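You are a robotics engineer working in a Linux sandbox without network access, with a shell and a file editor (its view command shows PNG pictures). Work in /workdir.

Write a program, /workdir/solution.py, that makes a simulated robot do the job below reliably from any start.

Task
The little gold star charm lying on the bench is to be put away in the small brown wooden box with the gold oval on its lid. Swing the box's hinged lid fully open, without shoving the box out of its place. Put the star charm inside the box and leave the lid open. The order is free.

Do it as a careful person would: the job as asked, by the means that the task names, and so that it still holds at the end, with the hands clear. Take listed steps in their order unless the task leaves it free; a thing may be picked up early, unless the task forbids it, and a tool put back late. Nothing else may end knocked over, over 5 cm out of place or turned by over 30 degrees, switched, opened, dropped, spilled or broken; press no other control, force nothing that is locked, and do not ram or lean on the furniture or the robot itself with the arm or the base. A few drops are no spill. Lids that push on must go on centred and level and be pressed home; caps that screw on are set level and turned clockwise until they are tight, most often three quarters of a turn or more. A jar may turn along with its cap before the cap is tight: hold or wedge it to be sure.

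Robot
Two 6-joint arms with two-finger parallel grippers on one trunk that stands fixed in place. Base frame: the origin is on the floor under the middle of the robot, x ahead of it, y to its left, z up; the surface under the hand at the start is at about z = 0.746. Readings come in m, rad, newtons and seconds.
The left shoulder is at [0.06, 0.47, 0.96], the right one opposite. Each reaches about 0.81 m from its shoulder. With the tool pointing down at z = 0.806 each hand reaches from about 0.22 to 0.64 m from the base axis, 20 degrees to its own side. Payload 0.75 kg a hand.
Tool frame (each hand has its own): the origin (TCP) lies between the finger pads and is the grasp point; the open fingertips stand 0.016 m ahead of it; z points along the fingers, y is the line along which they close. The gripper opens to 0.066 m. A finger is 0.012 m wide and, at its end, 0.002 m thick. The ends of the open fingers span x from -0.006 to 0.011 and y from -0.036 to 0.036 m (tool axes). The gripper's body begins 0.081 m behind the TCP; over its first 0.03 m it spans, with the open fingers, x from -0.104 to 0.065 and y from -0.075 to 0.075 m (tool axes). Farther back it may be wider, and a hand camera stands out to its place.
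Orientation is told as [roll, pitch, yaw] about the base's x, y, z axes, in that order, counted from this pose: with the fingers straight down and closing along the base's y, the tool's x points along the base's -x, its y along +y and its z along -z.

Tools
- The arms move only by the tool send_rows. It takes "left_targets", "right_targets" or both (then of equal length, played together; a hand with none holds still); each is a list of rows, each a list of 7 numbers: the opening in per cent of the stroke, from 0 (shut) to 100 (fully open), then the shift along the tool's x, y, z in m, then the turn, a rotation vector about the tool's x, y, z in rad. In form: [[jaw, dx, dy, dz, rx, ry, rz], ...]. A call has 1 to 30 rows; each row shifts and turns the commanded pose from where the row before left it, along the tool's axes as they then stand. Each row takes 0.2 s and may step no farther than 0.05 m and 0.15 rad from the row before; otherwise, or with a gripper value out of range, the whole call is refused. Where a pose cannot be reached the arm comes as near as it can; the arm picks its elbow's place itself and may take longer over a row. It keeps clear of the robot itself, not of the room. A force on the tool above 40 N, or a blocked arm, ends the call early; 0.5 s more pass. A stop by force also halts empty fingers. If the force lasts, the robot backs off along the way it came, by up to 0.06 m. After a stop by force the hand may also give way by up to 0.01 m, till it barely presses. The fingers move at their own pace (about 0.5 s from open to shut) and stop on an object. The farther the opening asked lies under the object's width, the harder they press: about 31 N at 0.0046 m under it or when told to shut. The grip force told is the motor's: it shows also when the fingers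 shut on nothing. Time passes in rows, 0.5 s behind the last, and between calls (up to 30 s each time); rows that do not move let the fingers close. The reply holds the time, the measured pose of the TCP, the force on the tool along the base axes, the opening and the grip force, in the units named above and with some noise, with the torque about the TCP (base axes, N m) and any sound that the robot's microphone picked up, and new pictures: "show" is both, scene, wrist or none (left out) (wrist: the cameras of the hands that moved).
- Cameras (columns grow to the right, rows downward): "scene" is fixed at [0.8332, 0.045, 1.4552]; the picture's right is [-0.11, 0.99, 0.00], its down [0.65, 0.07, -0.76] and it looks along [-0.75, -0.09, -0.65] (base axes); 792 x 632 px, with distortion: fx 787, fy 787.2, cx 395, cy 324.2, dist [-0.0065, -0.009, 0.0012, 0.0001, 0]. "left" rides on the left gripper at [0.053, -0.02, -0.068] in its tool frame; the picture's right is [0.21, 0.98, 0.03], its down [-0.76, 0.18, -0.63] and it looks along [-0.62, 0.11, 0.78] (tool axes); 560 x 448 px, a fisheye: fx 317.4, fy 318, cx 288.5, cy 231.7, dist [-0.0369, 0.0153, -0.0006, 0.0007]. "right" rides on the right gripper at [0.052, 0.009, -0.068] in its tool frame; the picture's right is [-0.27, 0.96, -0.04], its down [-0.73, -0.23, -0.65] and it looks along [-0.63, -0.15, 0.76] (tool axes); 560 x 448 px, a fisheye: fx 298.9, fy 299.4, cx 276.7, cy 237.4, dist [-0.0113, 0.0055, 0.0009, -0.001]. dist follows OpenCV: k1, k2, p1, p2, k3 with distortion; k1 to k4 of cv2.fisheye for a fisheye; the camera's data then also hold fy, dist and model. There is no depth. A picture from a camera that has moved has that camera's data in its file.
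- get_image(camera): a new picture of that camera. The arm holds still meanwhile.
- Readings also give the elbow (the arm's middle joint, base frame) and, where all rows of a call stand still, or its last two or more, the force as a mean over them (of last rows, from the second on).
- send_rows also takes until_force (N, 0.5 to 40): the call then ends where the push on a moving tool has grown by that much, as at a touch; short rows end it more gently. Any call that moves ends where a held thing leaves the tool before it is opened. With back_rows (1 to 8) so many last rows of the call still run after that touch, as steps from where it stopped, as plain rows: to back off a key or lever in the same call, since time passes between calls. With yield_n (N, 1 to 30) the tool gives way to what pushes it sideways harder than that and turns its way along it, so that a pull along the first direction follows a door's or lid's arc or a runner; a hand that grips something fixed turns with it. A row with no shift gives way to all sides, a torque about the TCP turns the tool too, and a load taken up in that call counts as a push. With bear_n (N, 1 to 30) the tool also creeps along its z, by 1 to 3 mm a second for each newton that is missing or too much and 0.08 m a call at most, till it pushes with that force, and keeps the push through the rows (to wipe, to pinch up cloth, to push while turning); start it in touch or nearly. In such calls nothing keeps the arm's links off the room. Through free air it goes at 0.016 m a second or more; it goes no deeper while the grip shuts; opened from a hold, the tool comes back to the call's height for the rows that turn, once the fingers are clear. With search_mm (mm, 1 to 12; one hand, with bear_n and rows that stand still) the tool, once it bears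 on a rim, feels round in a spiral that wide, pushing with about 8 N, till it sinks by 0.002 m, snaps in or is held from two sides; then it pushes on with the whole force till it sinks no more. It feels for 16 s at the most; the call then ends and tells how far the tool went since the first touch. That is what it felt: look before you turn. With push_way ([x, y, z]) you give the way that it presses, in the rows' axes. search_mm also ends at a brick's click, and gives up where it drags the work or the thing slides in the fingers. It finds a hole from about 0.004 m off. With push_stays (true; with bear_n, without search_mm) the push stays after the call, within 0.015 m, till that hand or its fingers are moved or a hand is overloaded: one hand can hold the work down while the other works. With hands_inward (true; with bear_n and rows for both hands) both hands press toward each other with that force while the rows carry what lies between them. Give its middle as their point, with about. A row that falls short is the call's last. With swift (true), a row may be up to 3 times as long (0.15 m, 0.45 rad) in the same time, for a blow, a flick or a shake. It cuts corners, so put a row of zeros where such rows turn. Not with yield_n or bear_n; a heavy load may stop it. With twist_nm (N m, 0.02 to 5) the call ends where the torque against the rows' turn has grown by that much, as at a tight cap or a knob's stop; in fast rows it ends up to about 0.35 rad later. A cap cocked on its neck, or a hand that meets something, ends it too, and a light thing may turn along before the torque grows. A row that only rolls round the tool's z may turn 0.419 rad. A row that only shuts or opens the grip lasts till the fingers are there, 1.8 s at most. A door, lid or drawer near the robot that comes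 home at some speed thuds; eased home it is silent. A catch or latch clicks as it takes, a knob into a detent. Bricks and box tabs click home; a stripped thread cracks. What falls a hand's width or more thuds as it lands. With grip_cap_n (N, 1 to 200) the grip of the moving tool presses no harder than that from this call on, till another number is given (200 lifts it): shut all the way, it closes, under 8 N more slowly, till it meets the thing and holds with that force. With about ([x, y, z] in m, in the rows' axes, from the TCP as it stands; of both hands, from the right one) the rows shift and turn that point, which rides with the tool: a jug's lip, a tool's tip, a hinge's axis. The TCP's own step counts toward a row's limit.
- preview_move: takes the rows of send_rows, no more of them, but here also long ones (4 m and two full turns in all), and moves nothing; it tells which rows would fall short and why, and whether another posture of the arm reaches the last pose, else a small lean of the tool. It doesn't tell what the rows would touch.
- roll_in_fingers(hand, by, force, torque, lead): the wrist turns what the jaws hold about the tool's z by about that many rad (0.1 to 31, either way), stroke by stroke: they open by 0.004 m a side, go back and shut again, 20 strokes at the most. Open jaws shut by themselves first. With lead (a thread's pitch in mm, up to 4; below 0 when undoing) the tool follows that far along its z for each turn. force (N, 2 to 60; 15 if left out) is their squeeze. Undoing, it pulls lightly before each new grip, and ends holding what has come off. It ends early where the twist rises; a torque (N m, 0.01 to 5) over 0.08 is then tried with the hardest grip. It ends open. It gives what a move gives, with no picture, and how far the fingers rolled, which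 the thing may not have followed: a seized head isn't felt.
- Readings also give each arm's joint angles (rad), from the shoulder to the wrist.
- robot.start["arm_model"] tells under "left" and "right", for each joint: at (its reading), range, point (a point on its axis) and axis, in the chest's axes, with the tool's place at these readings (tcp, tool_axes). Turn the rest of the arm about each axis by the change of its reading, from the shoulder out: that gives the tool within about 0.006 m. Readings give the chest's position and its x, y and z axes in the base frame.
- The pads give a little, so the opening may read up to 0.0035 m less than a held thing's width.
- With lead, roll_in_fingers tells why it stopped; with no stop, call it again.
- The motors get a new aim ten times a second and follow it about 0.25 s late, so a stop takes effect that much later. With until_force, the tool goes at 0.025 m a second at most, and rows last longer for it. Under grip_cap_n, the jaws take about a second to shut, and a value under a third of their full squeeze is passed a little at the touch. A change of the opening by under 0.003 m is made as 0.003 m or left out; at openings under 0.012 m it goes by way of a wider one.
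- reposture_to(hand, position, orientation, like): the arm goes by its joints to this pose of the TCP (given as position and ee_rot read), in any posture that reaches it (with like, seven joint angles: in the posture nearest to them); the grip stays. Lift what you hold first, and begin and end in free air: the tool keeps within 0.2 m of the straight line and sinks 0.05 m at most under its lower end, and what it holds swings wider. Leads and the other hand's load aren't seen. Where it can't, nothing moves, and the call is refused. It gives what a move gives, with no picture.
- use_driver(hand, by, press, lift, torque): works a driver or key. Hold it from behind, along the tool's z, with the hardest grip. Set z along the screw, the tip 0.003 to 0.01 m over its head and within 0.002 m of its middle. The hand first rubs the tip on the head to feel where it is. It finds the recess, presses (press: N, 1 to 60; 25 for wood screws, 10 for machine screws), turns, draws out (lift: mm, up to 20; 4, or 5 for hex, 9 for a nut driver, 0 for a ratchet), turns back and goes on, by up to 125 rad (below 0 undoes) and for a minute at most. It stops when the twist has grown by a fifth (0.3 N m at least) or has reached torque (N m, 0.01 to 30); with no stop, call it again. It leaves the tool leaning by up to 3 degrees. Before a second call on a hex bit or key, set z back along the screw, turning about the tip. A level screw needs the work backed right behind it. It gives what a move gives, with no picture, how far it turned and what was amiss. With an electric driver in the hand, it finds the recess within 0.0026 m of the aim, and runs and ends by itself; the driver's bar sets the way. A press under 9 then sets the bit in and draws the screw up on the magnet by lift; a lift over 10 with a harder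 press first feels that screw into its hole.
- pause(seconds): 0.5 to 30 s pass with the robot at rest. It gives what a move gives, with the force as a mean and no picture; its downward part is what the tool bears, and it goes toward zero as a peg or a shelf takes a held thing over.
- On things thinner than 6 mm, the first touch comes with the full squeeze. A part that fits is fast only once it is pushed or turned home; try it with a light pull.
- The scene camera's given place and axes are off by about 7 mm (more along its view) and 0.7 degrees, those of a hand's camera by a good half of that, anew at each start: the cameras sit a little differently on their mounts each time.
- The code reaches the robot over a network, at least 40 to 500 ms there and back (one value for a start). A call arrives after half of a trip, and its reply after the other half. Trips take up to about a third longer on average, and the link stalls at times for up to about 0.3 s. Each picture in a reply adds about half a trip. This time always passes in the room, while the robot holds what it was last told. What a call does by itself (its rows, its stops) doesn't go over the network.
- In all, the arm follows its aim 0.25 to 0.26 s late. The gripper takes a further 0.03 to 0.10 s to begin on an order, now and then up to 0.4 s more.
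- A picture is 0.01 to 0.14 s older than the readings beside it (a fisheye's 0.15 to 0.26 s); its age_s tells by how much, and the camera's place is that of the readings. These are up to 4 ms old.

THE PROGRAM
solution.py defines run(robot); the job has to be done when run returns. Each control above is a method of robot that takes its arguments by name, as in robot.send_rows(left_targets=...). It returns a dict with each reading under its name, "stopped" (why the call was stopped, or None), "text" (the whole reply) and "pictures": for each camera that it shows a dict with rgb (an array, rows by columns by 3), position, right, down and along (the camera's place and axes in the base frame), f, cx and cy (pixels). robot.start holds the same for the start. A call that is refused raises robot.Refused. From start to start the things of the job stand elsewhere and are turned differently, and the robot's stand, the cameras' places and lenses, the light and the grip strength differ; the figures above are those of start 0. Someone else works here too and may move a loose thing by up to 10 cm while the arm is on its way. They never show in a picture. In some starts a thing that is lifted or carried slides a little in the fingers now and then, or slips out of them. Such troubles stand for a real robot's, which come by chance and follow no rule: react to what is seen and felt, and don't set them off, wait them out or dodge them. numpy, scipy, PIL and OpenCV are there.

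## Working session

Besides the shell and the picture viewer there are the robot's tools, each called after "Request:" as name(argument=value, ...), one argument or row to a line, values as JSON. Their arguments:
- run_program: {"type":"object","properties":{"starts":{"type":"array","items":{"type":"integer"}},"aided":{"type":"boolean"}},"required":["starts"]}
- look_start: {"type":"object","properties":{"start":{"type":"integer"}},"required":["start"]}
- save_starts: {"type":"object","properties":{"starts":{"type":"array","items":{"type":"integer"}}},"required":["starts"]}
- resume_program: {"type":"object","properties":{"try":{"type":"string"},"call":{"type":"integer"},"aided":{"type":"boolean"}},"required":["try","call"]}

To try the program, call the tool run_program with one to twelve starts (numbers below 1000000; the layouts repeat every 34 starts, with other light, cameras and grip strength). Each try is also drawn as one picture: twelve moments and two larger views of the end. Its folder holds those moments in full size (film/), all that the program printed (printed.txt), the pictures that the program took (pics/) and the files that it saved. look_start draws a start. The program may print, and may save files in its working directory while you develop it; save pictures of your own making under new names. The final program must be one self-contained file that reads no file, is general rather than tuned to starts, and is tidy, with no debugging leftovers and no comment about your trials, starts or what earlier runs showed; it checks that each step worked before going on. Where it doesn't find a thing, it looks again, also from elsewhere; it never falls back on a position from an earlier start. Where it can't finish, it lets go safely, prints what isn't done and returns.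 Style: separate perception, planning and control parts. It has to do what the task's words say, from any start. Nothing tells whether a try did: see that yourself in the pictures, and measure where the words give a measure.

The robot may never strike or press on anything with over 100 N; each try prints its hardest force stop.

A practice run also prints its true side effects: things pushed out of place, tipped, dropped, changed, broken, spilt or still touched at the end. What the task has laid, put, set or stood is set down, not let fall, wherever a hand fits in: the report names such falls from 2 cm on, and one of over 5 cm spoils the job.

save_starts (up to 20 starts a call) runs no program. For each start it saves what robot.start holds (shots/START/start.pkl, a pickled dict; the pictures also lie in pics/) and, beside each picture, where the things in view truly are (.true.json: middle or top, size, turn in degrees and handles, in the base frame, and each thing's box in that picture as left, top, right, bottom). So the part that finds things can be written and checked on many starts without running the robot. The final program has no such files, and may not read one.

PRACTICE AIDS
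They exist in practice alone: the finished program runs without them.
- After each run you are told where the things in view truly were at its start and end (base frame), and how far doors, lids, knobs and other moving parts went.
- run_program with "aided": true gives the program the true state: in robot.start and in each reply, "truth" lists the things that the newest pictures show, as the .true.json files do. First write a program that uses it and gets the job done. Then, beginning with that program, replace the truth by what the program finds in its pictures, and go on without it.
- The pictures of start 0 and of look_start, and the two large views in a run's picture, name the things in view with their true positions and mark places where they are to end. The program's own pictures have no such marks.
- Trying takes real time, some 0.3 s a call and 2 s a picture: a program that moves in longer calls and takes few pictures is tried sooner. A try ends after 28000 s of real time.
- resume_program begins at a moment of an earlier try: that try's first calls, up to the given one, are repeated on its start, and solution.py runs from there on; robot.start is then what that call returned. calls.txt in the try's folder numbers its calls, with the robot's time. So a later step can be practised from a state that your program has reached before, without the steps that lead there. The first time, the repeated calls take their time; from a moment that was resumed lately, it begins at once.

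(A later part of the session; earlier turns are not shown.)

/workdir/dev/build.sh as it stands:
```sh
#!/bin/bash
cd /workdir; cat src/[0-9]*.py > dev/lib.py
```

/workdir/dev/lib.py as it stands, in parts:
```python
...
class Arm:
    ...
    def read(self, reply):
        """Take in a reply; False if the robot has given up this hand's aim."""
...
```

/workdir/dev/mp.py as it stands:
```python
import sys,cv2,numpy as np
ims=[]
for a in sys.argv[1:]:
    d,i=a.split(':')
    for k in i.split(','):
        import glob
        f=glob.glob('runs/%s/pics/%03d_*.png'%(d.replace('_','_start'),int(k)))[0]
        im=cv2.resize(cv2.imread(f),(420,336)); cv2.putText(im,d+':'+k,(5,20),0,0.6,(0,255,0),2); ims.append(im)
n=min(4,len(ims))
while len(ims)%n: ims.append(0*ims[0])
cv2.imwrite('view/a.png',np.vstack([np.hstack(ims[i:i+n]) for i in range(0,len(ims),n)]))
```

```bash
cd /workdir; grep -e ' k ' -e '!!' runs/066_start516/out.txt | cut -c1-170; grep -e deliver runs/066_start516/out.txt | sed 's/miss.*\] w/w/; s/ F .* star/ star/' | cut -c1-150 | tail -7; python dev/mp.py 066_516:$(ls runs/066_start516/pics | grep -v scene | grep png | tail -8 | cut -c1-3 | sed 's/^0*//' | paste -sd,); cat dev/st3.out
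```

```text
   k locate_star 8 [334.7 -72.  751.1] 1.13 
   k plan_grip 8 Grip(hand='left', standing=False, corner=0, lean=np.float64(-0.29999999999999993), opening=0.044, skew=0.0, cant=0.0) cpu5
   k refind_star 15 [336.4 -71.3 751.1] d [1.7 0.7] -36 1.05 
   !! Setback 15 the star rests on another side than it seemed to
   k plan_grip 15 Grip(hand='left', standing=True, corner=5, lean=np.float64(0.4500000000000003), opening=0.044, skew=np.float64(0.0), cant=0.0) cpu5
   k refind_star 22 [337.  -70.9 751.1] d [0.6 0.4] 0 1.04 
   k refind_star 24 [337.9 -70.4 751.1] d [0.9 0.4] 0 1.01 
   !! 30 None [('every row is in reach', '')] None
   k refind_star 33 [337.6 -70.6 754.3] d [-0.3 -0.2] 0 0.96 
   k pick_star 34 w 5.5 cpu6
   k star_in_box 48 True 
   k locate_star 48 None 
37 l limber<home_in<deliver_star at [311.1 139.2 864.6] w 5.6 star [0.308, 0.139, 0.871] t107
38 l limber<home_in<deliver_star at [308.6 146.1 851.6] w 5.6 star [0.305, 0.145, 0.857] t108
39 l limber<home_in<deliver_star at [306.7 146.4 848.8] w 5.6 star [0.304, 0.146, 0.855] t108
43 l glide<settle<deliver_star at [301.  162.9 814.6] w 5.6 star [0.296, 0.159, 0.817] t108
44 l glide<deliver_star<advance at [295.3 166.6 792.7] w 5.6 star [0.29, 0.163, 0.795] t108
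45 l set_jaws<deliver_star<advance at [294.7 167.1 791.5]  w 10.6 star [0.294, 0.169, 0.787] t97
46 l glide<deliver_star<advance at [310.5 154.4 850.4] w 10.6 star [0.294, 0.17, 0.787] t90
910
both 539 [-0.019 -0.006  0.001  0.012  0.091] old only 1 new only 6
false standing, no flat: [('runs/064_start502/pics/033_right.png', np.float32(0.972), array([396.,  71.])), ('shots/0/pics/000_left.png', np.float32(0.964), array([263.,  95.])), ('runs/065_start515/pics/066_right.png', np.float32(0.963), array([452.,  65.])), ('runs/065_start512/pics/014_right.png', np.float32(0.956), array([271., 375.])), ('runs/065_start512/pics/207_right.png', np.float32(0.955), array([421., 144.])), ('runs/065_start515/pics/048_right.png', np.float32(0.947), array([466.,  61.])), ('runs/064_start507/pics/003_right.png', np.float32(0.942), array([429.,  29.])), ('shots/343/pics/000_left.png', np.float32(0.938), array([47., 62.]))]
flat refound as standing: []
```

View /workdir/view/a.png

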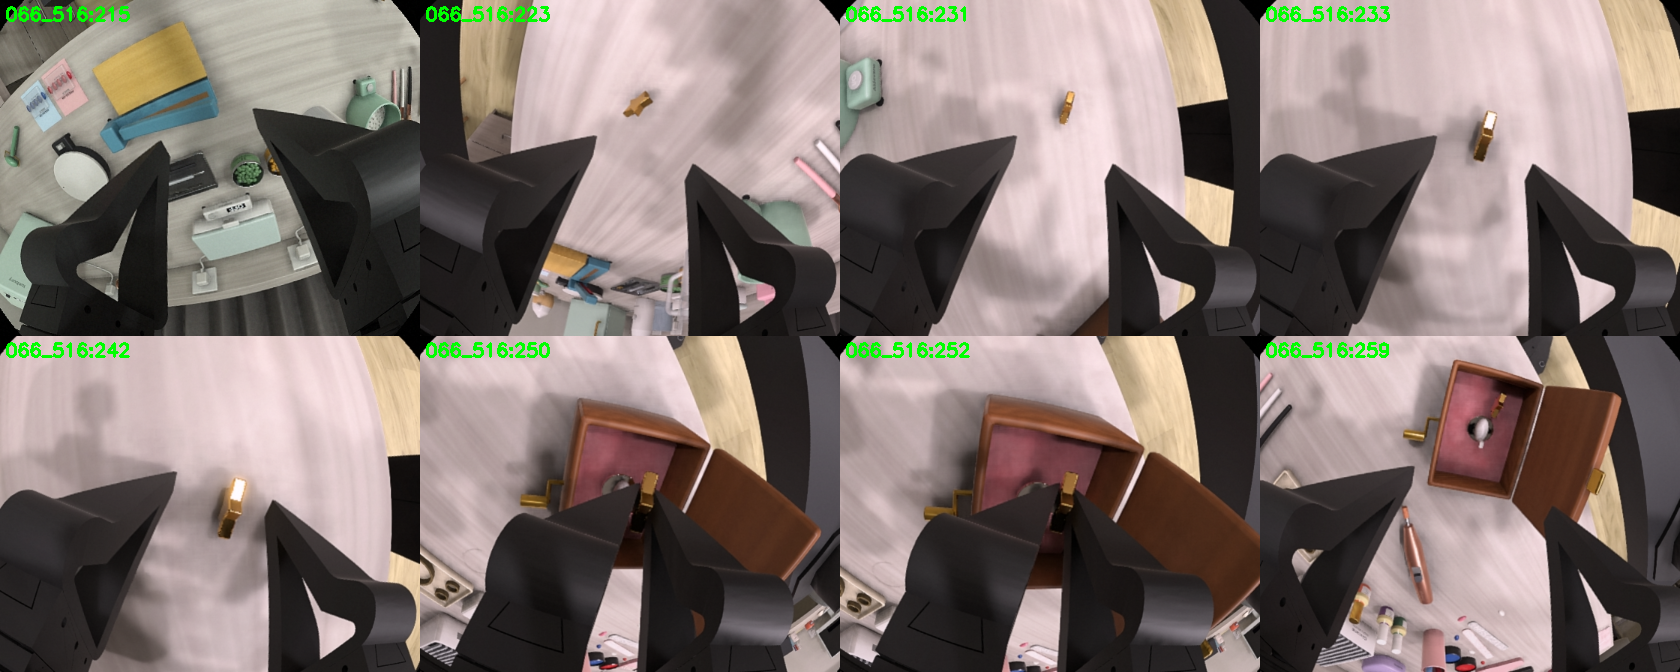

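Request:
resume_program(
  try="065_start516",
  call=346,
)

```text
start 516: the program ran to its end; ended at 764 s after 59 calls; force stops 0; side effects: none; picture: runs/067_start516/film.png
truly, at the start (base frame, m): music box lid middle [0.317, 0.182, 0.815], turned to -0.0 degrees (shut 0.0, open 100.0); star charm middle [0.424, -0.153, 0.75], turned -70.0 degrees; music box middle [0.317, 0.182, 0.778], turned 45.0 degrees; nail drill switch middle [0.487, 0.311, 0.777], slid to 0.0 (shut 0.0, open 0.008); music box crank middle [0.372, 0.15, 0.777], turned to 0.5 degrees (shut 0.0, open 360.0); brush washer key middle [0.508, -0.138, 0.775], slid to -0.0 (shut 0.0, open 0.002); nail drill bit middle [0.447, 0.228, 0.759], turned to 0.0 degrees (shut 0.0, open 360.0); nail drill middle [0.485, 0.307, 0.76], turned -116.0 degrees; nail polish cap middle [0.603, 0.304, 0.802], turned -91.0 degrees; gel brush middle [0.58, 0.464, 0.827], turned -89.0 degrees; nail polish cap middle [0.606, 0.367, 0.802], turned -87.0 degrees; brush washer mat middle [0.576, -0.137, 0.781], turned to -0.0 degrees (shut 0.0, open 360.0); brush washer middle [0.562, -0.137, 0.786], turned -89.0 degrees; nail polish cap middle [0.606, 0.403, 0.802], turned -114.0 degrees; gel brush middle [0.58, 0.491, 0.827], turned -89.0 degrees; felt cleaning pad middle [0.582, 0.243, 0.761]
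truly, at the end (base frame, m): music box lid middle [0.28, 0.219, 0.853], turned to 99.3 degrees (shut 0.0, open 100.0); star charm middle [0.278, 0.164, 0.787], turned 54.0 degrees; music box middle [0.319, 0.183, 0.778], turned 47.0 degrees; bag sealer arm middle [0.429, -0.531, 0.814], turned to -0.0 degrees (shut 0.0, open 18.0); packing board middle [0.351, -0.529, 0.759], turned -89.0 degrees; gel brush middle [0.58, 0.464, 0.827], turned -89.0 degrees; gel brush middle [0.58, 0.491, 0.827], turned -89.0 degrees; bag sealer middle [0.429, -0.549, 0.773], turned -90.0 degrees; loose nail tip middle [0.435, 0.493, 0.75], turned 2.0 degrees; nail drill switch middle [0.487, 0.311, 0.777], slid to 0.0 (shut 0.0, open 0.008); loose nail tip middle [0.503, 0.462, 0.75], turned -80.0 degrees; nail drill middle [0.485, 0.307, 0.76], turned -116.0 degrees; gel brush pot middle [0.58, 0.478, 0.79], turned -89.0 degrees; nail polish cap middle [0.606, 0.403, 0.802], turned -114.0 degrees; emery board middle [0.491, 0.557, 0.749], turned -86.0 degrees; nail polish cap middle [0.606, 0.367, 0.802], turned -87.0 degrees
truly, parts that move: music box lid turns from 0 (shut) to 100 (open) degrees: -0 at the start, -0 to 99.3 on the way, 99.3 at the end; nail drill switch slides from 0 (shut) to 8 (open) mm: 0 at the start, 0 to 0 on the way, 0 at the end; music box crank turns from 0 (shut) to 360 (open) degrees: 0.5 at the start, 0.5 to 3.8 on the way, 3.8 at the end; brush washer key slides from 0 (shut) to 2 (open) mm: -0 at the start, -0 to -0 on the way, -0 at the end; nail drill bit turns from 0 (shut) to 360 (open) degrees: 0 at the start, 0 to 0 on the way, 0 at the end; brush washer mat turns from 0 (shut) to 360 (open) degrees: -0 at the start, -0 to -0 on the way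, -0 at the end; music box swan turns from 0 (shut) to 360 (open) degrees: -0 at the start, -0 to -0 on the way, -0 at the end; bag sealer arm turns from 0 (shut) to 18 (open) degrees: -0 at the start, -0 to -0 on the way, -0 at the end
['chest position', 'pictures', 'arm_model'] []
Setback: the star rests on another side than it seemed to.
The lid is open and the star lies in the box.
```

```bash
cd /workdir; sed -n 246,262p runs/065_start516/calls.txt | paste -sd' '
```

```text
246 431.8 s send_rows 247 431.9 s get_image 248 435.4 s send_rows 249 436.6 s send_rows 250 439.6 s send_rows 251 449.6 s send_rows 252 450.8 s send_rows 253 451.9 s send_rows 254 453.1 s send_rows 255 454.3 s send_rows 256 454.4 s get_image 257 463.2 s send_rows 258 464.4 s send_rows 259 465.6 s send_rows 260 466.8 s send_rows 261 468.0 s send_rows 262 468.1 s get_image
```

```bash
cd /workdir; grep -e ' k ' -e '!!' runs/067_start516/out.txt | cut -c1-170
```

```text
   k locate_star 16 [331.3 -76.  751.8] 1.18 cpu8
   k plan_grip 16 Grip(hand='left', standing=False, corner=9, lean=np.float64(-0.29999999999999993), opening=0.044, skew=0.0, cant=0.0) cpu5
   k refind_star 22 [328.1 -65.9 751.8] d [-3.2 10.1] 29 1.04 
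   !! Setback 22 the star rests on another side than it seemed to
   k plan_grip 22 Grip(hand='left', standing=True, corner=0, lean=np.float64(-0.29999999999999993), opening=0.044, skew=np.float64(0.0), cant=0.0) cpu5
   k refind_star 28 [326.4 -64.7 751.8] d [-1.6  1.3] -2 1.04 
   k refind_star 30 [329.  -63.7 751.8] d [2.6 0.9] 0 0.98 
   !! 36 None [('every row is in reach', '')] None
   k refind_star 39 [328.3 -63.4 752.3] d [-0.7  0.3] 2 0.97 
   k pick_star 40 w 5.5 cpu6
   k star_in_box 55 True 
   k locate_star 55 None 
```

Request:
resume_program(
  try="065_start516",
  call=255,
)

```text
start 516: the program ran to its end; ended at 542 s after 45 calls; force stops 0; side effects: none; picture: runs/068_start516/film.png
truly, at the start (base frame, m): music box lid middle [0.317, 0.182, 0.815], turned to -0.0 degrees (shut 0.0, open 100.0); star charm middle [0.424, -0.153, 0.75], turned -70.0 degrees; music box middle [0.317, 0.182, 0.778], turned 45.0 degrees; nail drill switch middle [0.487, 0.311, 0.777], slid to 0.0 (shut 0.0, open 0.008); music box crank middle [0.372, 0.15, 0.777], turned to 0.5 degrees (shut 0.0, open 360.0); brush washer key middle [0.508, -0.138, 0.775], slid to -0.0 (shut 0.0, open 0.002); nail drill bit middle [0.447, 0.228, 0.759], turned to 0.0 degrees (shut 0.0, open 360.0); nail drill middle [0.485, 0.307, 0.76], turned -116.0 degrees; nail polish cap middle [0.603, 0.304, 0.802], turned -91.0 degrees; gel brush middle [0.58, 0.464, 0.827], turned -89.0 degrees; nail polish cap middle [0.606, 0.367, 0.802], turned -87.0 degrees; brush washer mat middle [0.576, -0.137, 0.781], turned to -0.0 degrees (shut 0.0, open 360.0); brush washer middle [0.562, -0.137, 0.786], turned -89.0 degrees; nail polish cap middle [0.606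, 0.403, 0.802], turned -114.0 degrees; gel brush middle [0.58, 0.491, 0.827], turned -89.0 degrees; felt cleaning pad middle [0.582, 0.243, 0.761]
truly, at the end (base frame, m): music box lid middle [0.28, 0.219, 0.853], turned to 99.3 degrees (shut 0.0, open 100.0); star charm middle [0.285, 0.159, 0.787], turned 45.0 degrees; music box middle [0.319, 0.183, 0.778], turned 47.0 degrees; bag sealer arm middle [0.429, -0.531, 0.814], turned to -0.0 degrees (shut 0.0, open 18.0); gel brush middle [0.58, 0.464, 0.827], turned -89.0 degrees; gel brush middle [0.58, 0.491, 0.827], turned -89.0 degrees; packing board middle [0.351, -0.529, 0.759], turned -89.0 degrees; loose nail tip middle [0.435, 0.493, 0.75], turned 2.0 degrees; bag sealer middle [0.429, -0.549, 0.773], turned -90.0 degrees; nail drill switch middle [0.487, 0.311, 0.777], slid to 0.0 (shut 0.0, open 0.008); loose nail tip middle [0.503, 0.462, 0.75], turned -80.0 degrees; gel brush pot middle [0.58, 0.478, 0.79], turned -89.0 degrees; nail drill middle [0.485, 0.307, 0.76], turned -116.0 degrees; nail polish cap middle [0.606, 0.403, 0.802], turned -114.0 degrees; emery board middle [0.491, 0.557, 0.749], turned -86.0 degrees; nail polish cap middle [0.606, 0.367, 0.802], turned -87.0 degrees
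truly, parts that move: music box lid turns from 0 (shut) to 100 (open) degrees: -0 at the start, -0 to 99.3 on the way, 99.3 at the end; nail drill switch slides from 0 (shut) to 8 (open) mm: 0 at the start, 0 to 0 on the way, 0 at the end; music box crank turns from 0 (shut) to 360 (open) degrees: 0.5 at the start, 0.5 to 3.8 on the way, 3.8 at the end; brush washer key slides from 0 (shut) to 2 (open) mm: -0 at the start, -0 to -0 on the way, -0 at the end; nail drill bit turns from 0 (shut) to 360 (open) degrees: 0 at the start, 0 to 0 on the way, 0 at the end; brush washer mat turns from 0 (shut) to 360 (open) degrees: -0 at the start, -0 to -0 on the way, -0 at the end; music box swan turns from 0 (shut) to 360 (open) degrees: -0 at the start, -0 to -0 on the way, -0 at the end; bag sealer arm turns from 0 (shut) to 18 (open) degrees: -0 at the start, -0 to -0 on the way, -0 at the end
['chest position', 'pictures', 'arm_model'] []
The lid is open and the star lies in the box.
```

```bash
cd /workdir; bash dev/build.sh; cp dev/lib.py solution.py; cp solution.py old/clean_069.py; python -m py_compile solution.py; wc -l solution.py; awk 'length>120' solution.py | wc -l; grep -n -i -e pickle -e 'open(' -e truth solution.py; python - <<'EOF'
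import ast,re
s=open('/workdir/solution.py').read();t=ast.parse(s)
names={n.name for n in ast.walk(t) if isinstance(n,(ast.FunctionDef,ast.ClassDef))}|{n.id for n in ast.walk(t) if isinstance(n,ast.Name) and n.id.isupper()}
print('unused:',[n for n in names if len(re.findall(r'\b'+n+r'\b',s))<2 and not n.startswith('__')])
EOF
tail -5 solution.py
```

```text
2155 solution.py
0
unused: ['run']
    job.finish()
    if job.undone():
        print(f"Not done: {' and '.join(job.undone())}.")
    else:
        print("The lid is open and the star lies in the box.")
```

Request:
run_program(
  starts=[523,524,525,526,527,528,529,530,531,532,533,550],
)

```text
start 523: the program ran to its end; ended at 173 s after 75 calls; force stops 0; side effects: none; picture: runs/069_start523/film.png
truly, at the start (base frame, m): music box lid middle [0.387, -0.029, 0.822], turned to 6.8 degrees (shut 0.0, open 100.0); star charm middle [0.265, -0.168, 0.752], turned 116.0 degrees; music box middle [0.387, -0.029, 0.78], turned 52.0 degrees; music box crank middle [0.446, -0.054, 0.779], turned to 0.5 degrees (shut 0.0, open 360.0); nail drill bit middle [0.442, 0.194, 0.76], turned to 0.0 degrees (shut 0.0, open 360.0); nail drill switch middle [0.482, 0.277, 0.778], slid to 0.0 (shut 0.0, open 0.008); nail drill middle [0.48, 0.274, 0.761], turned -116.0 degrees; ring middle [0.585, 0.102, 0.756], turned -95.0 degrees; bangle middle [0.596, 0.042, 0.757], turned -95.0 degrees; ring dish middle [0.598, 0.059, 0.754], turned -95.0 degrees; felt cleaning pad middle [0.59, 0.181, 0.762]; brush washer key middle [0.461, -0.176, 0.777], slid to -0.0 (shut 0.0, open 0.002); make-up brush middle [0.56, -0.037, 0.759], turned -5.0 degrees; make-up brush middle [0.524, -0.094, 0.759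], turned -13.0 degrees; ring middle [0.62, 0.099, 0.756], turned -95.0 degrees; make-up brush middle [0.557, -0.067, 0.759], turned -5.0 degrees
truly, at the end (base frame, m): music box lid middle [0.338, 0.0, 0.854], turned to 99.8 degrees (shut 0.0, open 100.0); star charm middle [0.354, -0.044, 0.78], turned -172.0 degrees; music box middle [0.381, -0.032, 0.78], turned 54.0 degrees; bag sealer arm middle [0.36, -0.573, 0.815], turned to -0.0 degrees (shut 0.0, open 18.0); gel brush middle [0.613, 0.428, 0.828], turned -95.0 degrees; gel brush middle [0.611, 0.402, 0.828], turned -95.0 degrees; packing board middle [0.282, -0.564, 0.761], turned -95.0 degrees; bag sealer middle [0.358, -0.591, 0.775], turned -95.0 degrees; water jug middle [0.548, -0.318, 0.811], turned -163.0 degrees; nail drill switch middle [0.482, 0.277, 0.778], slid to 0.0 (shut 0.0, open 0.008); loose nail tip middle [0.524, 0.403, 0.751], turned 30.0 degrees; tin of wax middle [0.56, -0.424, 0.766], turned -95.0 degrees; tin of wax middle [0.553, -0.498, 0.766], turned -95.0 degrees; emery board middle [0.532, 0.504, 0.751], turned 88.0 degrees; nail drill middle [0.48, 0.274, 0.761], turned -116.0 degrees; loose nail tip middle [0.557, 0.39, 0.751], turned -75.0 degrees
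truly, parts that move: music box lid turns from 0 (shut) to 100 (open) degrees: 6.8 at the start, 6 to 99.8 on the way, 99.8 at the end; music box crank turns from 0 (shut) to 360 (open) degrees: 0.5 at the start, 0.5 to 1.2 on the way, 1.2 at the end; nail drill bit turns from 0 (shut) to 360 (open) degrees: 0 at the start, 0 to 0 on the way, 0 at the end; nail drill switch slides from 0 (shut) to 8 (open) mm: 0 at the start, 0 to 0 on the way, 0 at the end; brush washer key slides from 0 (shut) to 2 (open) mm: -0 at the start, -0 to -0 on the way, -0 at the end; brush washer mat turns from 0 (shut) to 360 (open) degrees: -0 at the start, -0 to -0 on the way, -0 at the end; ultrasonic cleaner key slides from 0 (shut) to 2 (open) mm: -0 at the start, -0 to -0 on the way, -0 at the end; music box swan turns from 0 (shut) to 360 (open) degrees: 0 at the start, -0.2 to 0 on the way, -0.1 at the end
The lid is open and the star lies in the box.

start 524: the program ran to its end; ended at 575 s after 289 calls; force stops 1, the hardest at 40 N; side effects: none; picture: runs/069_start524/film.png
truly, at the start (base frame, m): music box lid middle [0.422, 0.0, 0.811], turned to -0.0 degrees (shut 0.0, open 100.0); star charm middle [0.314, -0.091, 0.746], turned -92.0 degrees; music box middle [0.422, 0.0, 0.774], turned 134.0 degrees; music box crank middle [0.455, 0.055, 0.773], turned to 0.5 degrees (shut 0.0, open 360.0); brush washer key middle [0.561, -0.152, 0.771], slid to -0.0 (shut 0.0, open 0.002); brush washer mat middle [0.616, -0.193, 0.776], turned to -0.0 degrees (shut 0.0, open 360.0); brush washer middle [0.604, -0.184, 0.781], turned -126.0 degrees; water jug middle [0.575, -0.339, 0.806], turned -109.0 degrees; bangle middle [0.526, 0.068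, 0.751], turned -126.0 degrees; make-up brush middle [0.585, -0.06, 0.753], turned 1.0 degrees; make-up brush middle [0.598, -0.1, 0.753], turned -10.0 degrees; make-up brush middle [0.584, -0.03, 0.753], turned 1.0 degrees; ring dish middle [0.536, 0.081, 0.749], turned -126.0 degrees; nail drill bit middle [0.45, 0.205, 0.754], turned to 0.0 degrees (shut 0.0, open 360.0); nail drill switch middle [0.448, 0.296, 0.773], slid to 0.0 (shut 0.0, open 0.008); ring middle [0.545, 0.125, 0.75], turned -126.0 degrees
truly, at the end (base frame, m): music box lid middle [0.384, -0.043, 0.849], turned to 100.0 degrees (shut 0.0, open 100.0); star charm middle [0.388, 0.005, 0.774], turned 169.0 degrees; music box middle [0.422, -0.005, 0.774], turned 135.0 degrees; bag sealer arm middle [0.448, -0.586, 0.809], turned to -0.0 degrees (shut 0.0, open 18.0); packing board middle [0.37, -0.586, 0.793], turned -88.0 degrees; gel brush middle [0.583, 0.438, 0.823], turned -89.0 degrees; gel brush middle [0.583, 0.412, 0.823], turned -89.0 degrees; nail drill switch middle [0.448, 0.296, 0.773], slid to 0.0 (shut 0.0, open 0.008); loose nail tip middle [0.496, 0.403, 0.745], turned 36.0 degrees; emery board middle [0.493, 0.503, 0.745], turned -86.0 degrees; water jug middle [0.575, -0.339, 0.806], turned -109.0 degrees; nail drill middle [0.448, 0.293, 0.756], turned -89.0 degrees; bag sealer middle [0.448, -0.604, 0.769], turned -89.0 degrees; gel brush pot middle [0.583, 0.425, 0.786], turned -89.0 degrees; loose nail tip middle [0.532, 0.394, 0.745], turned -69.0 degrees; emery board middle [0.527, 0.519, 0.745], turned -96.0 degrees
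truly, parts that move: music box lid turns from 0 (shut) to 100 (open) degrees: -0 at the start, -0 to 100 on the way, 100 at the end; music box crank turns from 0 (shut) to 360 (open) degrees: 0.5 at the start, 0.5 to 7.8 on the way, 7.8 at the end; brush washer key slides from 0 (shut) to 2 (open) mm: -0 at the start, -0 to -0 on the way, -0 at the end; brush washer mat turns from 0 (shut) to 360 (open) degrees: -0 at the start, -0 to -0 on the way, -0 at the end; nail drill bit turns from 0 (shut) to 360 (open) degrees: 0 at the start, 0 to 0 on the way, 0 at the end; nail drill switch slides from 0 (shut) to 8 (open) mm: 0 at the start, 0 to 0 on the way, 0 at the end; ultrasonic cleaner key slides from 0 (shut) to 2 (open) mm: -0 at the start, -0 to -0 on the way, -0 at the end; bag sealer arm turns from 0 (shut) to 18 (open) degrees: -0 at the start, -0 to -0 on the way, -0 at the end
Setback: there is no room for this grip on the star.
The lid is open and the star lies in the box.

start 525: the program ran to its end; ended at 336 s after 185 calls; force stops 0; side effects: none; picture: runs/069_start525/film.png
truly, at the start (base frame, m): music box lid middle [0.402, -0.022, 0.827], turned to -0.0 degrees (shut 0.0, open 100.0); star charm middle [0.338, -0.234, 0.762], turned 143.0 degrees; music box middle [0.402, -0.022, 0.79], turned 7.0 degrees; water jug middle [0.549, -0.292, 0.822], turned -75.0 degrees; music box crank middle [0.426, -0.082, 0.789], turned to 0.5 degrees (shut 0.0, open 360.0); brush washer key middle [0.485, -0.165, 0.787], slid to -0.0 (shut 0.0, open 0.002); nail drill bit middle [0.386, 0.26, 0.771], turned to 0.0 degrees (shut 0.0, open 360.0); brush washer mat middle [0.547, -0.137, 0.793], turned to -0.0 degrees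 (shut 0.0, open 360.0); brush washer middle [0.534, -0.143, 0.798], turned -66.0 degrees; bangle middle [0.561, 0.104, 0.768], turned -93.0 degrees; ring middle [0.547, 0.163, 0.767], turned -93.0 degrees; nail drill switch middle [0.444, 0.331, 0.789], slid to 0.0 (shut 0.0, open 0.008); bag sealer arm middle [0.452, -0.542, 0.826], turned to -0.0 degrees (shut 0.0, open 18.0); ring dish middle [0.562, 0.122, 0.766], turned -93.0 degrees; nail drill middle [0.442, 0.328, 0.772], turned -130.0 degrees; ring middle [0.582, 0.162, 0.767], turned -93.0 degrees
truly, at the end (base frame, m): music box lid middle [0.398, 0.034, 0.865], turned to 99.8 degrees (shut 0.0, open 100.0); star charm middle [0.372, -0.015, 0.79], turned 97.0 degrees; music box middle [0.406, -0.019, 0.79], turned 8.0 degrees; bag sealer arm middle [0.452, -0.542, 0.826], turned to -0.0 degrees (shut 0.0, open 18.0); gel brush middle [0.565, 0.458, 0.839], turned -87.0 degrees; gel brush middle [0.564, 0.485, 0.839], turned -87.0 degrees; nail drill switch middle [0.444, 0.331, 0.789], slid to 0.0 (shut 0.0, open 0.008); packing board middle [0.373, -0.543, 0.771], turned -87.0 degrees; nail drill middle [0.442, 0.328, 0.772], turned -130.0 degrees; loose nail tip middle [0.478, 0.448, 0.762], turned 38.0 degrees; bag sealer middle [0.452, -0.56, 0.785], turned -87.0 degrees; gel brush pot middle [0.564, 0.472, 0.802], turned -87.0 degrees; loose nail tip middle [0.514, 0.439, 0.762], turned -67.0 degrees; emery board middle [0.473, 0.547, 0.761], turned -84.0 degrees; nail polish cap middle [0.593, 0.398, 0.814], turned -112.0 degrees; water jug middle [0.549, -0.292, 0.822], turned -75.0 degrees
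truly, parts that move: music box lid turns from 0 (shut) to 100 (open) degrees: -0 at the start, -0 to 99.8 on the way, 99.8 at the end; music box crank turns from 0 (shut) to 360 (open) degrees: 0.5 at the start, 0.5 to 4.2 on the way, 4.2 at the end; brush washer key slides from 0 (shut) to 2 (open) mm: -0 at the start, -0 to -0 on the way, -0 at the end; nail drill bit turns from 0 (shut) to 360 (open) degrees: 0 at the start, 0 to 0 on the way, 0 at the end; brush washer mat turns from 0 (shut) to 360 (open) degrees: -0 at the start, -0 to -0 on the way, -0 at the end; nail drill switch slides from 0 (shut) to 8 (open) mm: 0 at the start, 0 to 0 on the way, 0 at the end; bag sealer arm turns from 0 (shut) to 18 (open) degrees: -0 at the start, -0 to -0 on the way, -0 at the end; ultrasonic cleaner key slides from 0 (shut) to 2 (open) mm: -0 at the start, -0 to -0 on the way, -0 at the end
Setback: the right hand was stopped: stopped in row 15 (right hand): the held thing left the tool; the commanded pose is now the measured one.
The lid is open and the star lies in the box.

start 526: the program ran to its end; ended at 219 s after 119 calls; force stops 0; side effects: none; picture: runs/069_start526/film.png
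truly, at the start (base frame, m): music box lid middle [0.392, 0.1, 0.825], turned to 9.2 degrees (shut 0.0, open 100.0); star charm middle [0.467, -0.082, 0.753], turned 10.0 degrees; music box middle [0.391, 0.1, 0.781], turned -121.0 degrees; music box crank middle [0.329, 0.117, 0.78], turned to 0.5 degrees (shut 0.0, open 360.0); bangle middle [0.617, -0.027, 0.759], turned -96.0 degrees; ring middle [0.606, 0.035, 0.757], turned -96.0 degrees; ring dish middle [0.619, -0.009, 0.756], turned -96.0 degrees; nail drill switch middle [0.531, 0.181, 0.78], slid to 0.0 (shut 0.0, open 0.008); nail drill middle [0.533, 0.178, 0.763], turned -43.0 degrees; nail drill bit middle [0.598, 0.118, 0.762], turned to 0.0 degrees (shut 0.0, open 360.0); ring middle [0.641, 0.032, 0.758], turned -96.0 degrees; make-up brush middle [0.65, -0.126, 0.76], turned -2.0 degrees; make-up brush middle [0.649, -0.156, 0.76], turned -2.0 degrees; make-up brush middle [0.649, -0.186, 0.76], turned -2.0 degrees; felt cleaning pad middle [0.666, 0.094, 0.764]; brush washer mat middle [0.646, -0.286, 0.784], turned to -0.0 degrees (shut 0.0, open 360.0)
truly, at the end (base frame, m): music box lid middle [0.438, 0.074, 0.856], turned to 99.9 degrees (shut 0.0, open 100.0); star charm middle [0.394, 0.067, 0.781], turned 27.0 degrees; music box middle [0.392, 0.102, 0.781], turned -121.0 degrees; bag sealer arm middle [0.486, -0.673, 0.817], turned to -0.0 degrees (shut 0.0, open 18.0); water jug middle [0.625, -0.434, 0.813], turned -112.0 degrees; emery board middle [0.586, 0.411, 0.753], turned -89.0 degrees; packing board middle [0.408, -0.669, 0.762], turned -91.0 degrees; gel brush middle [0.672, 0.342, 0.83], turned -92.0 degrees; emery board middle [0.621, 0.425, 0.753], turned -99.0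 degrees; gel brush middle [0.672, 0.316, 0.83], turned -92.0 degrees; loose nail tip middle [0.591, 0.303, 0.753], turned -40.0 degrees; bag sealer middle [0.485, -0.691, 0.776], turned -92.0 degrees; loose nail tip middle [0.577, 0.256, 0.753], turned -12.0 degrees; nail drill switch middle [0.531, 0.181, 0.78], slid to 0.0 (shut 0.0, open 0.008); loose nail tip middle [0.651, 0.445, 0.753], turned 8.0 degrees; loose nail tip middle [0.641, 0.368, 0.753], turned -37.0 degrees
truly, parts that move: music box lid turns from 0 (shut) to 100 (open) degrees: 9.2 at the start, 9.1 to 99.9 on the way, 99.9 at the end; music box crank turns from 0 (shut) to 360 (open) degrees: 0.5 at the start, 0.5 to 2.5 on the way, 2.5 at the end; nail drill switch slides from 0 (shut) to 8 (open) mm: 0 at the start, 0 to 0 on the way, 0 at the end; nail drill bit turns from 0 (shut) to 360 (open) degrees: 0 at the start, 0 to 0 on the way, 0 at the end; brush washer mat turns from 0 (shut) to 360 (open) degrees: -0 at the start, -0 to -0 on the way, -0 at the end; bag sealer arm turns from 0 (shut) to 18 (open) degrees: -0 at the start, -0 to -0 on the way, -0 at the end; music box swan turns from 0 (shut) to 360 (open) degrees: 0 at the start, 0 to 0 on the way, 0 at the end; brush washer key slides from 0 (shut) to 2 (open) mm: -0 at the start, -0 to -0 on the way, -0 at the end
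The lid is open and the star lies in the box.

start 527: the program ran to its end; ended at 249 s after 144 calls; force stops 0; side effects: none; picture: runs/069_start527/film.png
truly, at the start (base frame, m): music box lid middle [0.311, 0.096, 0.816], turned to -0.0 degrees (shut 0.0, open 100.0); star charm middle [0.322, -0.056, 0.751], turned 149.0 degrees; music box middle [0.311, 0.096, 0.779], turned 52.0 degrees; music box crank middle [0.37, 0.071, 0.778], turned to 0.5 degrees (shut 0.0, open 360.0); nail drill switch middle [0.394, 0.271, 0.777], slid to 0.0 (shut 0.0, open 0.008); brush washer key middle [0.444, -0.182, 0.776], slid to -0.0 (shut 0.0, open 0.002); nail drill middle [0.395, 0.267, 0.76], turned -67.0 degrees; nail polish cap middle [0.479, 0.3, 0.803], turned -52.0 degrees; make-up brush middle [0.468, -0.01, 0.758], turned 10.0 degrees; nail drill bit middle [0.43, 0.186, 0.759], turned to 0.0 degrees (shut 0.0, open 360.0); brush washer mat middle [0.512, -0.177, 0.781], turned to -0.0 degrees (shut 0.0, open 360.0); brush washer middle [0.498, -0.178, 0.786], turned -86.0 degrees; make-up brush middle [0.502, -0.047, 0.758], turned 4.0 degrees; make-up brush middle [0.504, -0.077, 0.758], turned 4.0 degrees; nail polish cap middle [0.51, 0.328, 0.803], turned -83.0 degrees; ring middle [0.467, 0.148, 0.755], turned -81.0 degrees
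truly, at the end (base frame, m): music box lid middle [0.267, 0.133, 0.853], turned to 99.2 degrees (shut 0.0, open 100.0); star charm middle [0.271, 0.081, 0.779], turned -107.0 degrees; music box middle [0.309, 0.1, 0.779], turned 52.0 degrees; gel brush middle [0.476, 0.451, 0.827], turned -86.0 degrees; gel brush middle [0.478, 0.424, 0.827], turned -86.0 degrees; bag sealer arm middle [0.391, -0.579, 0.814], turned to -0.0 degrees (shut 0.0, open 18.0); gel brush pot middle [0.477, 0.437, 0.79], turned -86.0 degrees; nail polish cap middle [0.507, 0.364, 0.803], turned -110.0 degrees; nail polish cap middle [0.479, 0.3, 0.803], turned -52.0 degrees; nail polish cap middle [0.51, 0.328, 0.803], turned -83.0 degrees; loose nail tip middle [0.391, 0.411, 0.75], turned 39.0 degrees; loose nail tip middle [0.427, 0.403, 0.75], turned -66.0 degrees; loose nail tip middle [0.442, 0.473, 0.75], turned -31.0 degrees; emery board middle [0.383, 0.51, 0.75], turned -83.0 degrees; water jug middle [0.506, -0.326, 0.81], turned -106.0 degrees; emery board middle [0.416, 0.528, 0.75], turned -93.0 degrees
truly, parts that move: music box lid turns from 0 (shut) to 100 (open) degrees: -0 at the start, -0 to 99.2 on the way, 99.2 at the end; music box crank turns from 0 (shut) to 360 (open) degrees: 0.5 at the start, 0.4 to 1.2 on the way, 1.2 at the end; nail drill switch slides from 0 (shut) to 8 (open) mm: 0 at the start, 0 to 0 on the way, 0 at the end; brush washer key slides from 0 (shut) to 2 (open) mm: -0 at the start, -0 to -0 on the way, -0 at the end; nail drill bit turns from 0 (shut) to 360 (open) degrees: 0 at the start, 0 to 0 on the way, 0 at the end; brush washer mat turns from 0 (shut) to 360 (open) degrees: -0 at the start, -0 to -0 on the way, -0 at the end;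 bag sealer arm turns from 0 (shut) to 18 (open) degrees: -0 at the start, -0 to -0 on the way, -0 at the end; music box swan turns from 0 (shut) to 360 (open) degrees: -0.1 at the start, -0.2 to -0.1 on the way, -0.2 at the end
The lid is open and the star lies in the box.

start 528: the program ran to its end; ended at 169 s after 77 calls; force stops 0; side effects: none; picture: runs/069_start528/film.png
truly, at the start (base frame, m): music box lid middle [0.299, 0.012, 0.83], turned to 9.3 degrees (shut 0.0, open 100.0); star charm middle [0.303, -0.126, 0.758], turned -156.0 degrees; music box middle [0.3, 0.012, 0.786], turned 91.0 degrees; music box crank middle [0.362, 0.03, 0.785], turned to 0.5 degrees (shut 0.0, open 360.0); brush washer key middle [0.537, -0.156, 0.783], slid to -0.0 (shut 0.0, open 0.002); water jug middle [0.528, -0.323, 0.817], turned -144.0 degrees; make-up brush middle [0.537, -0.072, 0.765], turned -3.0 degrees; brush washer mat middle [0.604, -0.168, 0.788], turned to -0.0 degrees (shut 0.0, open 360.0); brush washer middle [0.59, -0.166, 0.793], turned -101.0 degrees; make-up brush middle [0.561, -0.033, 0.765], turned 5.0 degrees; bangle middle [0.5, 0.094, 0.763], turned -134.0 degrees; ring dish middle [0.513, 0.107, 0.76], turned -134.0 degrees; nail drill switch middle [0.404, 0.353, 0.785], slid to 0.0 (shut 0.0, open 0.008); ring middle [0.531, 0.15, 0.762], turned -134.0 degrees; nail drill middle [0.408, 0.352, 0.768], turned -23.0 degrees; make-up brush middle [0.578, 0.049, 0.765], turned 52.0 degrees
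truly, at the end (base frame, m): music box lid middle [0.247, 0.014, 0.861], turned to 97.5 degrees (shut 0.0, open 100.0); star charm middle [0.283, -0.015, 0.786], turned -1.0 degrees; music box middle [0.299, 0.017, 0.786], turned 93.0 degrees; gel brush middle [0.524, 0.464, 0.835], turned -85.0 degrees; gel brush middle [0.527, 0.437, 0.835], turned -85.0 degrees; bag sealer arm middle [0.461, -0.567, 0.821], turned to -0.0 degrees (shut 0.0, open 18.0); nail drill switch middle [0.404, 0.353, 0.785], slid to 0.0 (shut 0.0, open 0.008); nail drill middle [0.408, 0.352, 0.768], turned -23.0 degrees; gel brush pot middle [0.526, 0.45, 0.797], turned -85.0 degrees; loose nail tip middle [0.441, 0.422, 0.757], turned 40.0 degrees; nail polish cap middle [0.557, 0.378, 0.81], turned -109.0 degrees; emery board middle [0.43, 0.522, 0.757], turned -82.0 degrees; loose nail tip middle [0.477, 0.416, 0.757], turned -65.0 degrees; packing board middle [0.383, -0.573, 0.767], turned -84.0 degrees; water jug middle [0.528, -0.323, 0.817], turned -144.0 degrees; loose nail tip middle [0.49, 0.485, 0.757], turned -30.0 degrees
truly, parts that move: music box lid turns from 0 (shut) to 100 (open) degrees: 9.3 at the start, 9.1 to 97.5 on the way, 97.5 at the end; music box crank turns from 0 (shut) to 360 (open) degrees: 0.5 at the start, 0.5 to 1.1 on the way, 1.1 at the end; brush washer key slides from 0 (shut) to 2 (open) mm: -0 at the start, -0 to -0 on the way, -0 at the end; brush washer mat turns from 0 (shut) to 360 (open) degrees: -0 at the start, -0 to -0 on the way, -0 at the end; nail drill switch slides from 0 (shut) to 8 (open) mm: 0 at the start, 0 to 0 on the way, 0 at the end; bag sealer arm turns from 0 (shut) to 18 (open) degrees: -0 at the start, -0 to -0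 on the way, -0 at the end; music box swan turns from 0 (shut) to 360 (open) degrees: 0 at the start, -0.2 to 0 on the way, -0.1 at the end
The lid is open and the star lies in the box.

start 529: the program ran to its end; ended at 363 s after 184 calls; force stops 0; side effects: none; picture: runs/069_start529/film.png
truly, at the start (base frame, m): music box lid middle [0.307, 0.155, 0.819], turned to -0.0 degrees (shut 0.0, open 100.0); star charm middle [0.266, 0.054, 0.755], turned 93.0 degrees; music box middle [0.307, 0.155, 0.783], turned -166.0 degrees; brush washer key middle [0.493, -0.132, 0.779], slid to -0.0 (shut 0.0, open 0.002); nail drill switch middle [0.443, 0.357, 0.781], slid to 0.0 (shut 0.0, open 0.008); nail drill middle [0.446, 0.354, 0.764], turned -45.0 degrees; brush washer mat middle [0.561, -0.132, 0.785], turned to -0.0 degrees (shut 0.0, open 360.0); gel brush middle [0.571, 0.469, 0.831], turned -90.0 degrees; brush washer middle [0.547, -0.132, 0.79], turned -90.0 degrees; loose nail tip middle [0.448, 0.476, 0.754], turned 47.0 degrees; make-up brush middle [0.546, 0.039, 0.762], turned -6.0 degrees; music box crank middle [0.275, 0.211, 0.781], turned to 0.5 degrees (shut 0.0, open 360.0); gel brush middle [0.571, 0.496, 0.831], turned -90.0 degrees; make-up brush middle [0.561, -0.002, 0.762], turned 0.0 degrees; make-up brush middle [0.561, -0.032, 0.762], turned 0.0 degrees; loose nail tip middle [0.519, 0.453, 0.754], turned -70.0 degrees
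truly, at the end (base frame, m): 
truly, parts that move: music box lid turns from 0 (shut) to 100 (open) degrees: -0 at the start, -0 to 99.2 on the way, 99.2 at the end; brush washer key slides from 0 (shut) to 2 (open) mm: -0 at the start, -0 to -0 on the way, -0 at the end; nail drill switch slides from 0 (shut) to 8 (open) mm: 0 at the start, 0 to 0 on the way, 0 at the end; brush washer mat turns from 0 (shut) to 360 (open) degrees: -0 at the start, -0 to -0 on the way, -0 at the end; music box crank turns from 0 (shut) to 360 (open) degrees: 0.5 at the start, 0.5 to 5.9 on the way, 5.9 at the end; nail drill bit turns from 0 (shut) to 360 (open) degrees: 0 at the start, 0 to 0 on the way, 0 at the end; bag sealer arm turns from 0 (shut) to 18 (open) degrees: -0 at the start, -0 to -0 on the way, -0 at the end; music box swan turns from 0 (shut) to 360 (open) degrees: 0.1 at the start, 0.1 to 2.4 on the way, 2.4 at the end
The lid is open and the star lies in the box.

start 530: the program ran to its end; ended at 222 s after 85 calls; force stops 0; side effects: none; picture: runs/069_start530/film.png
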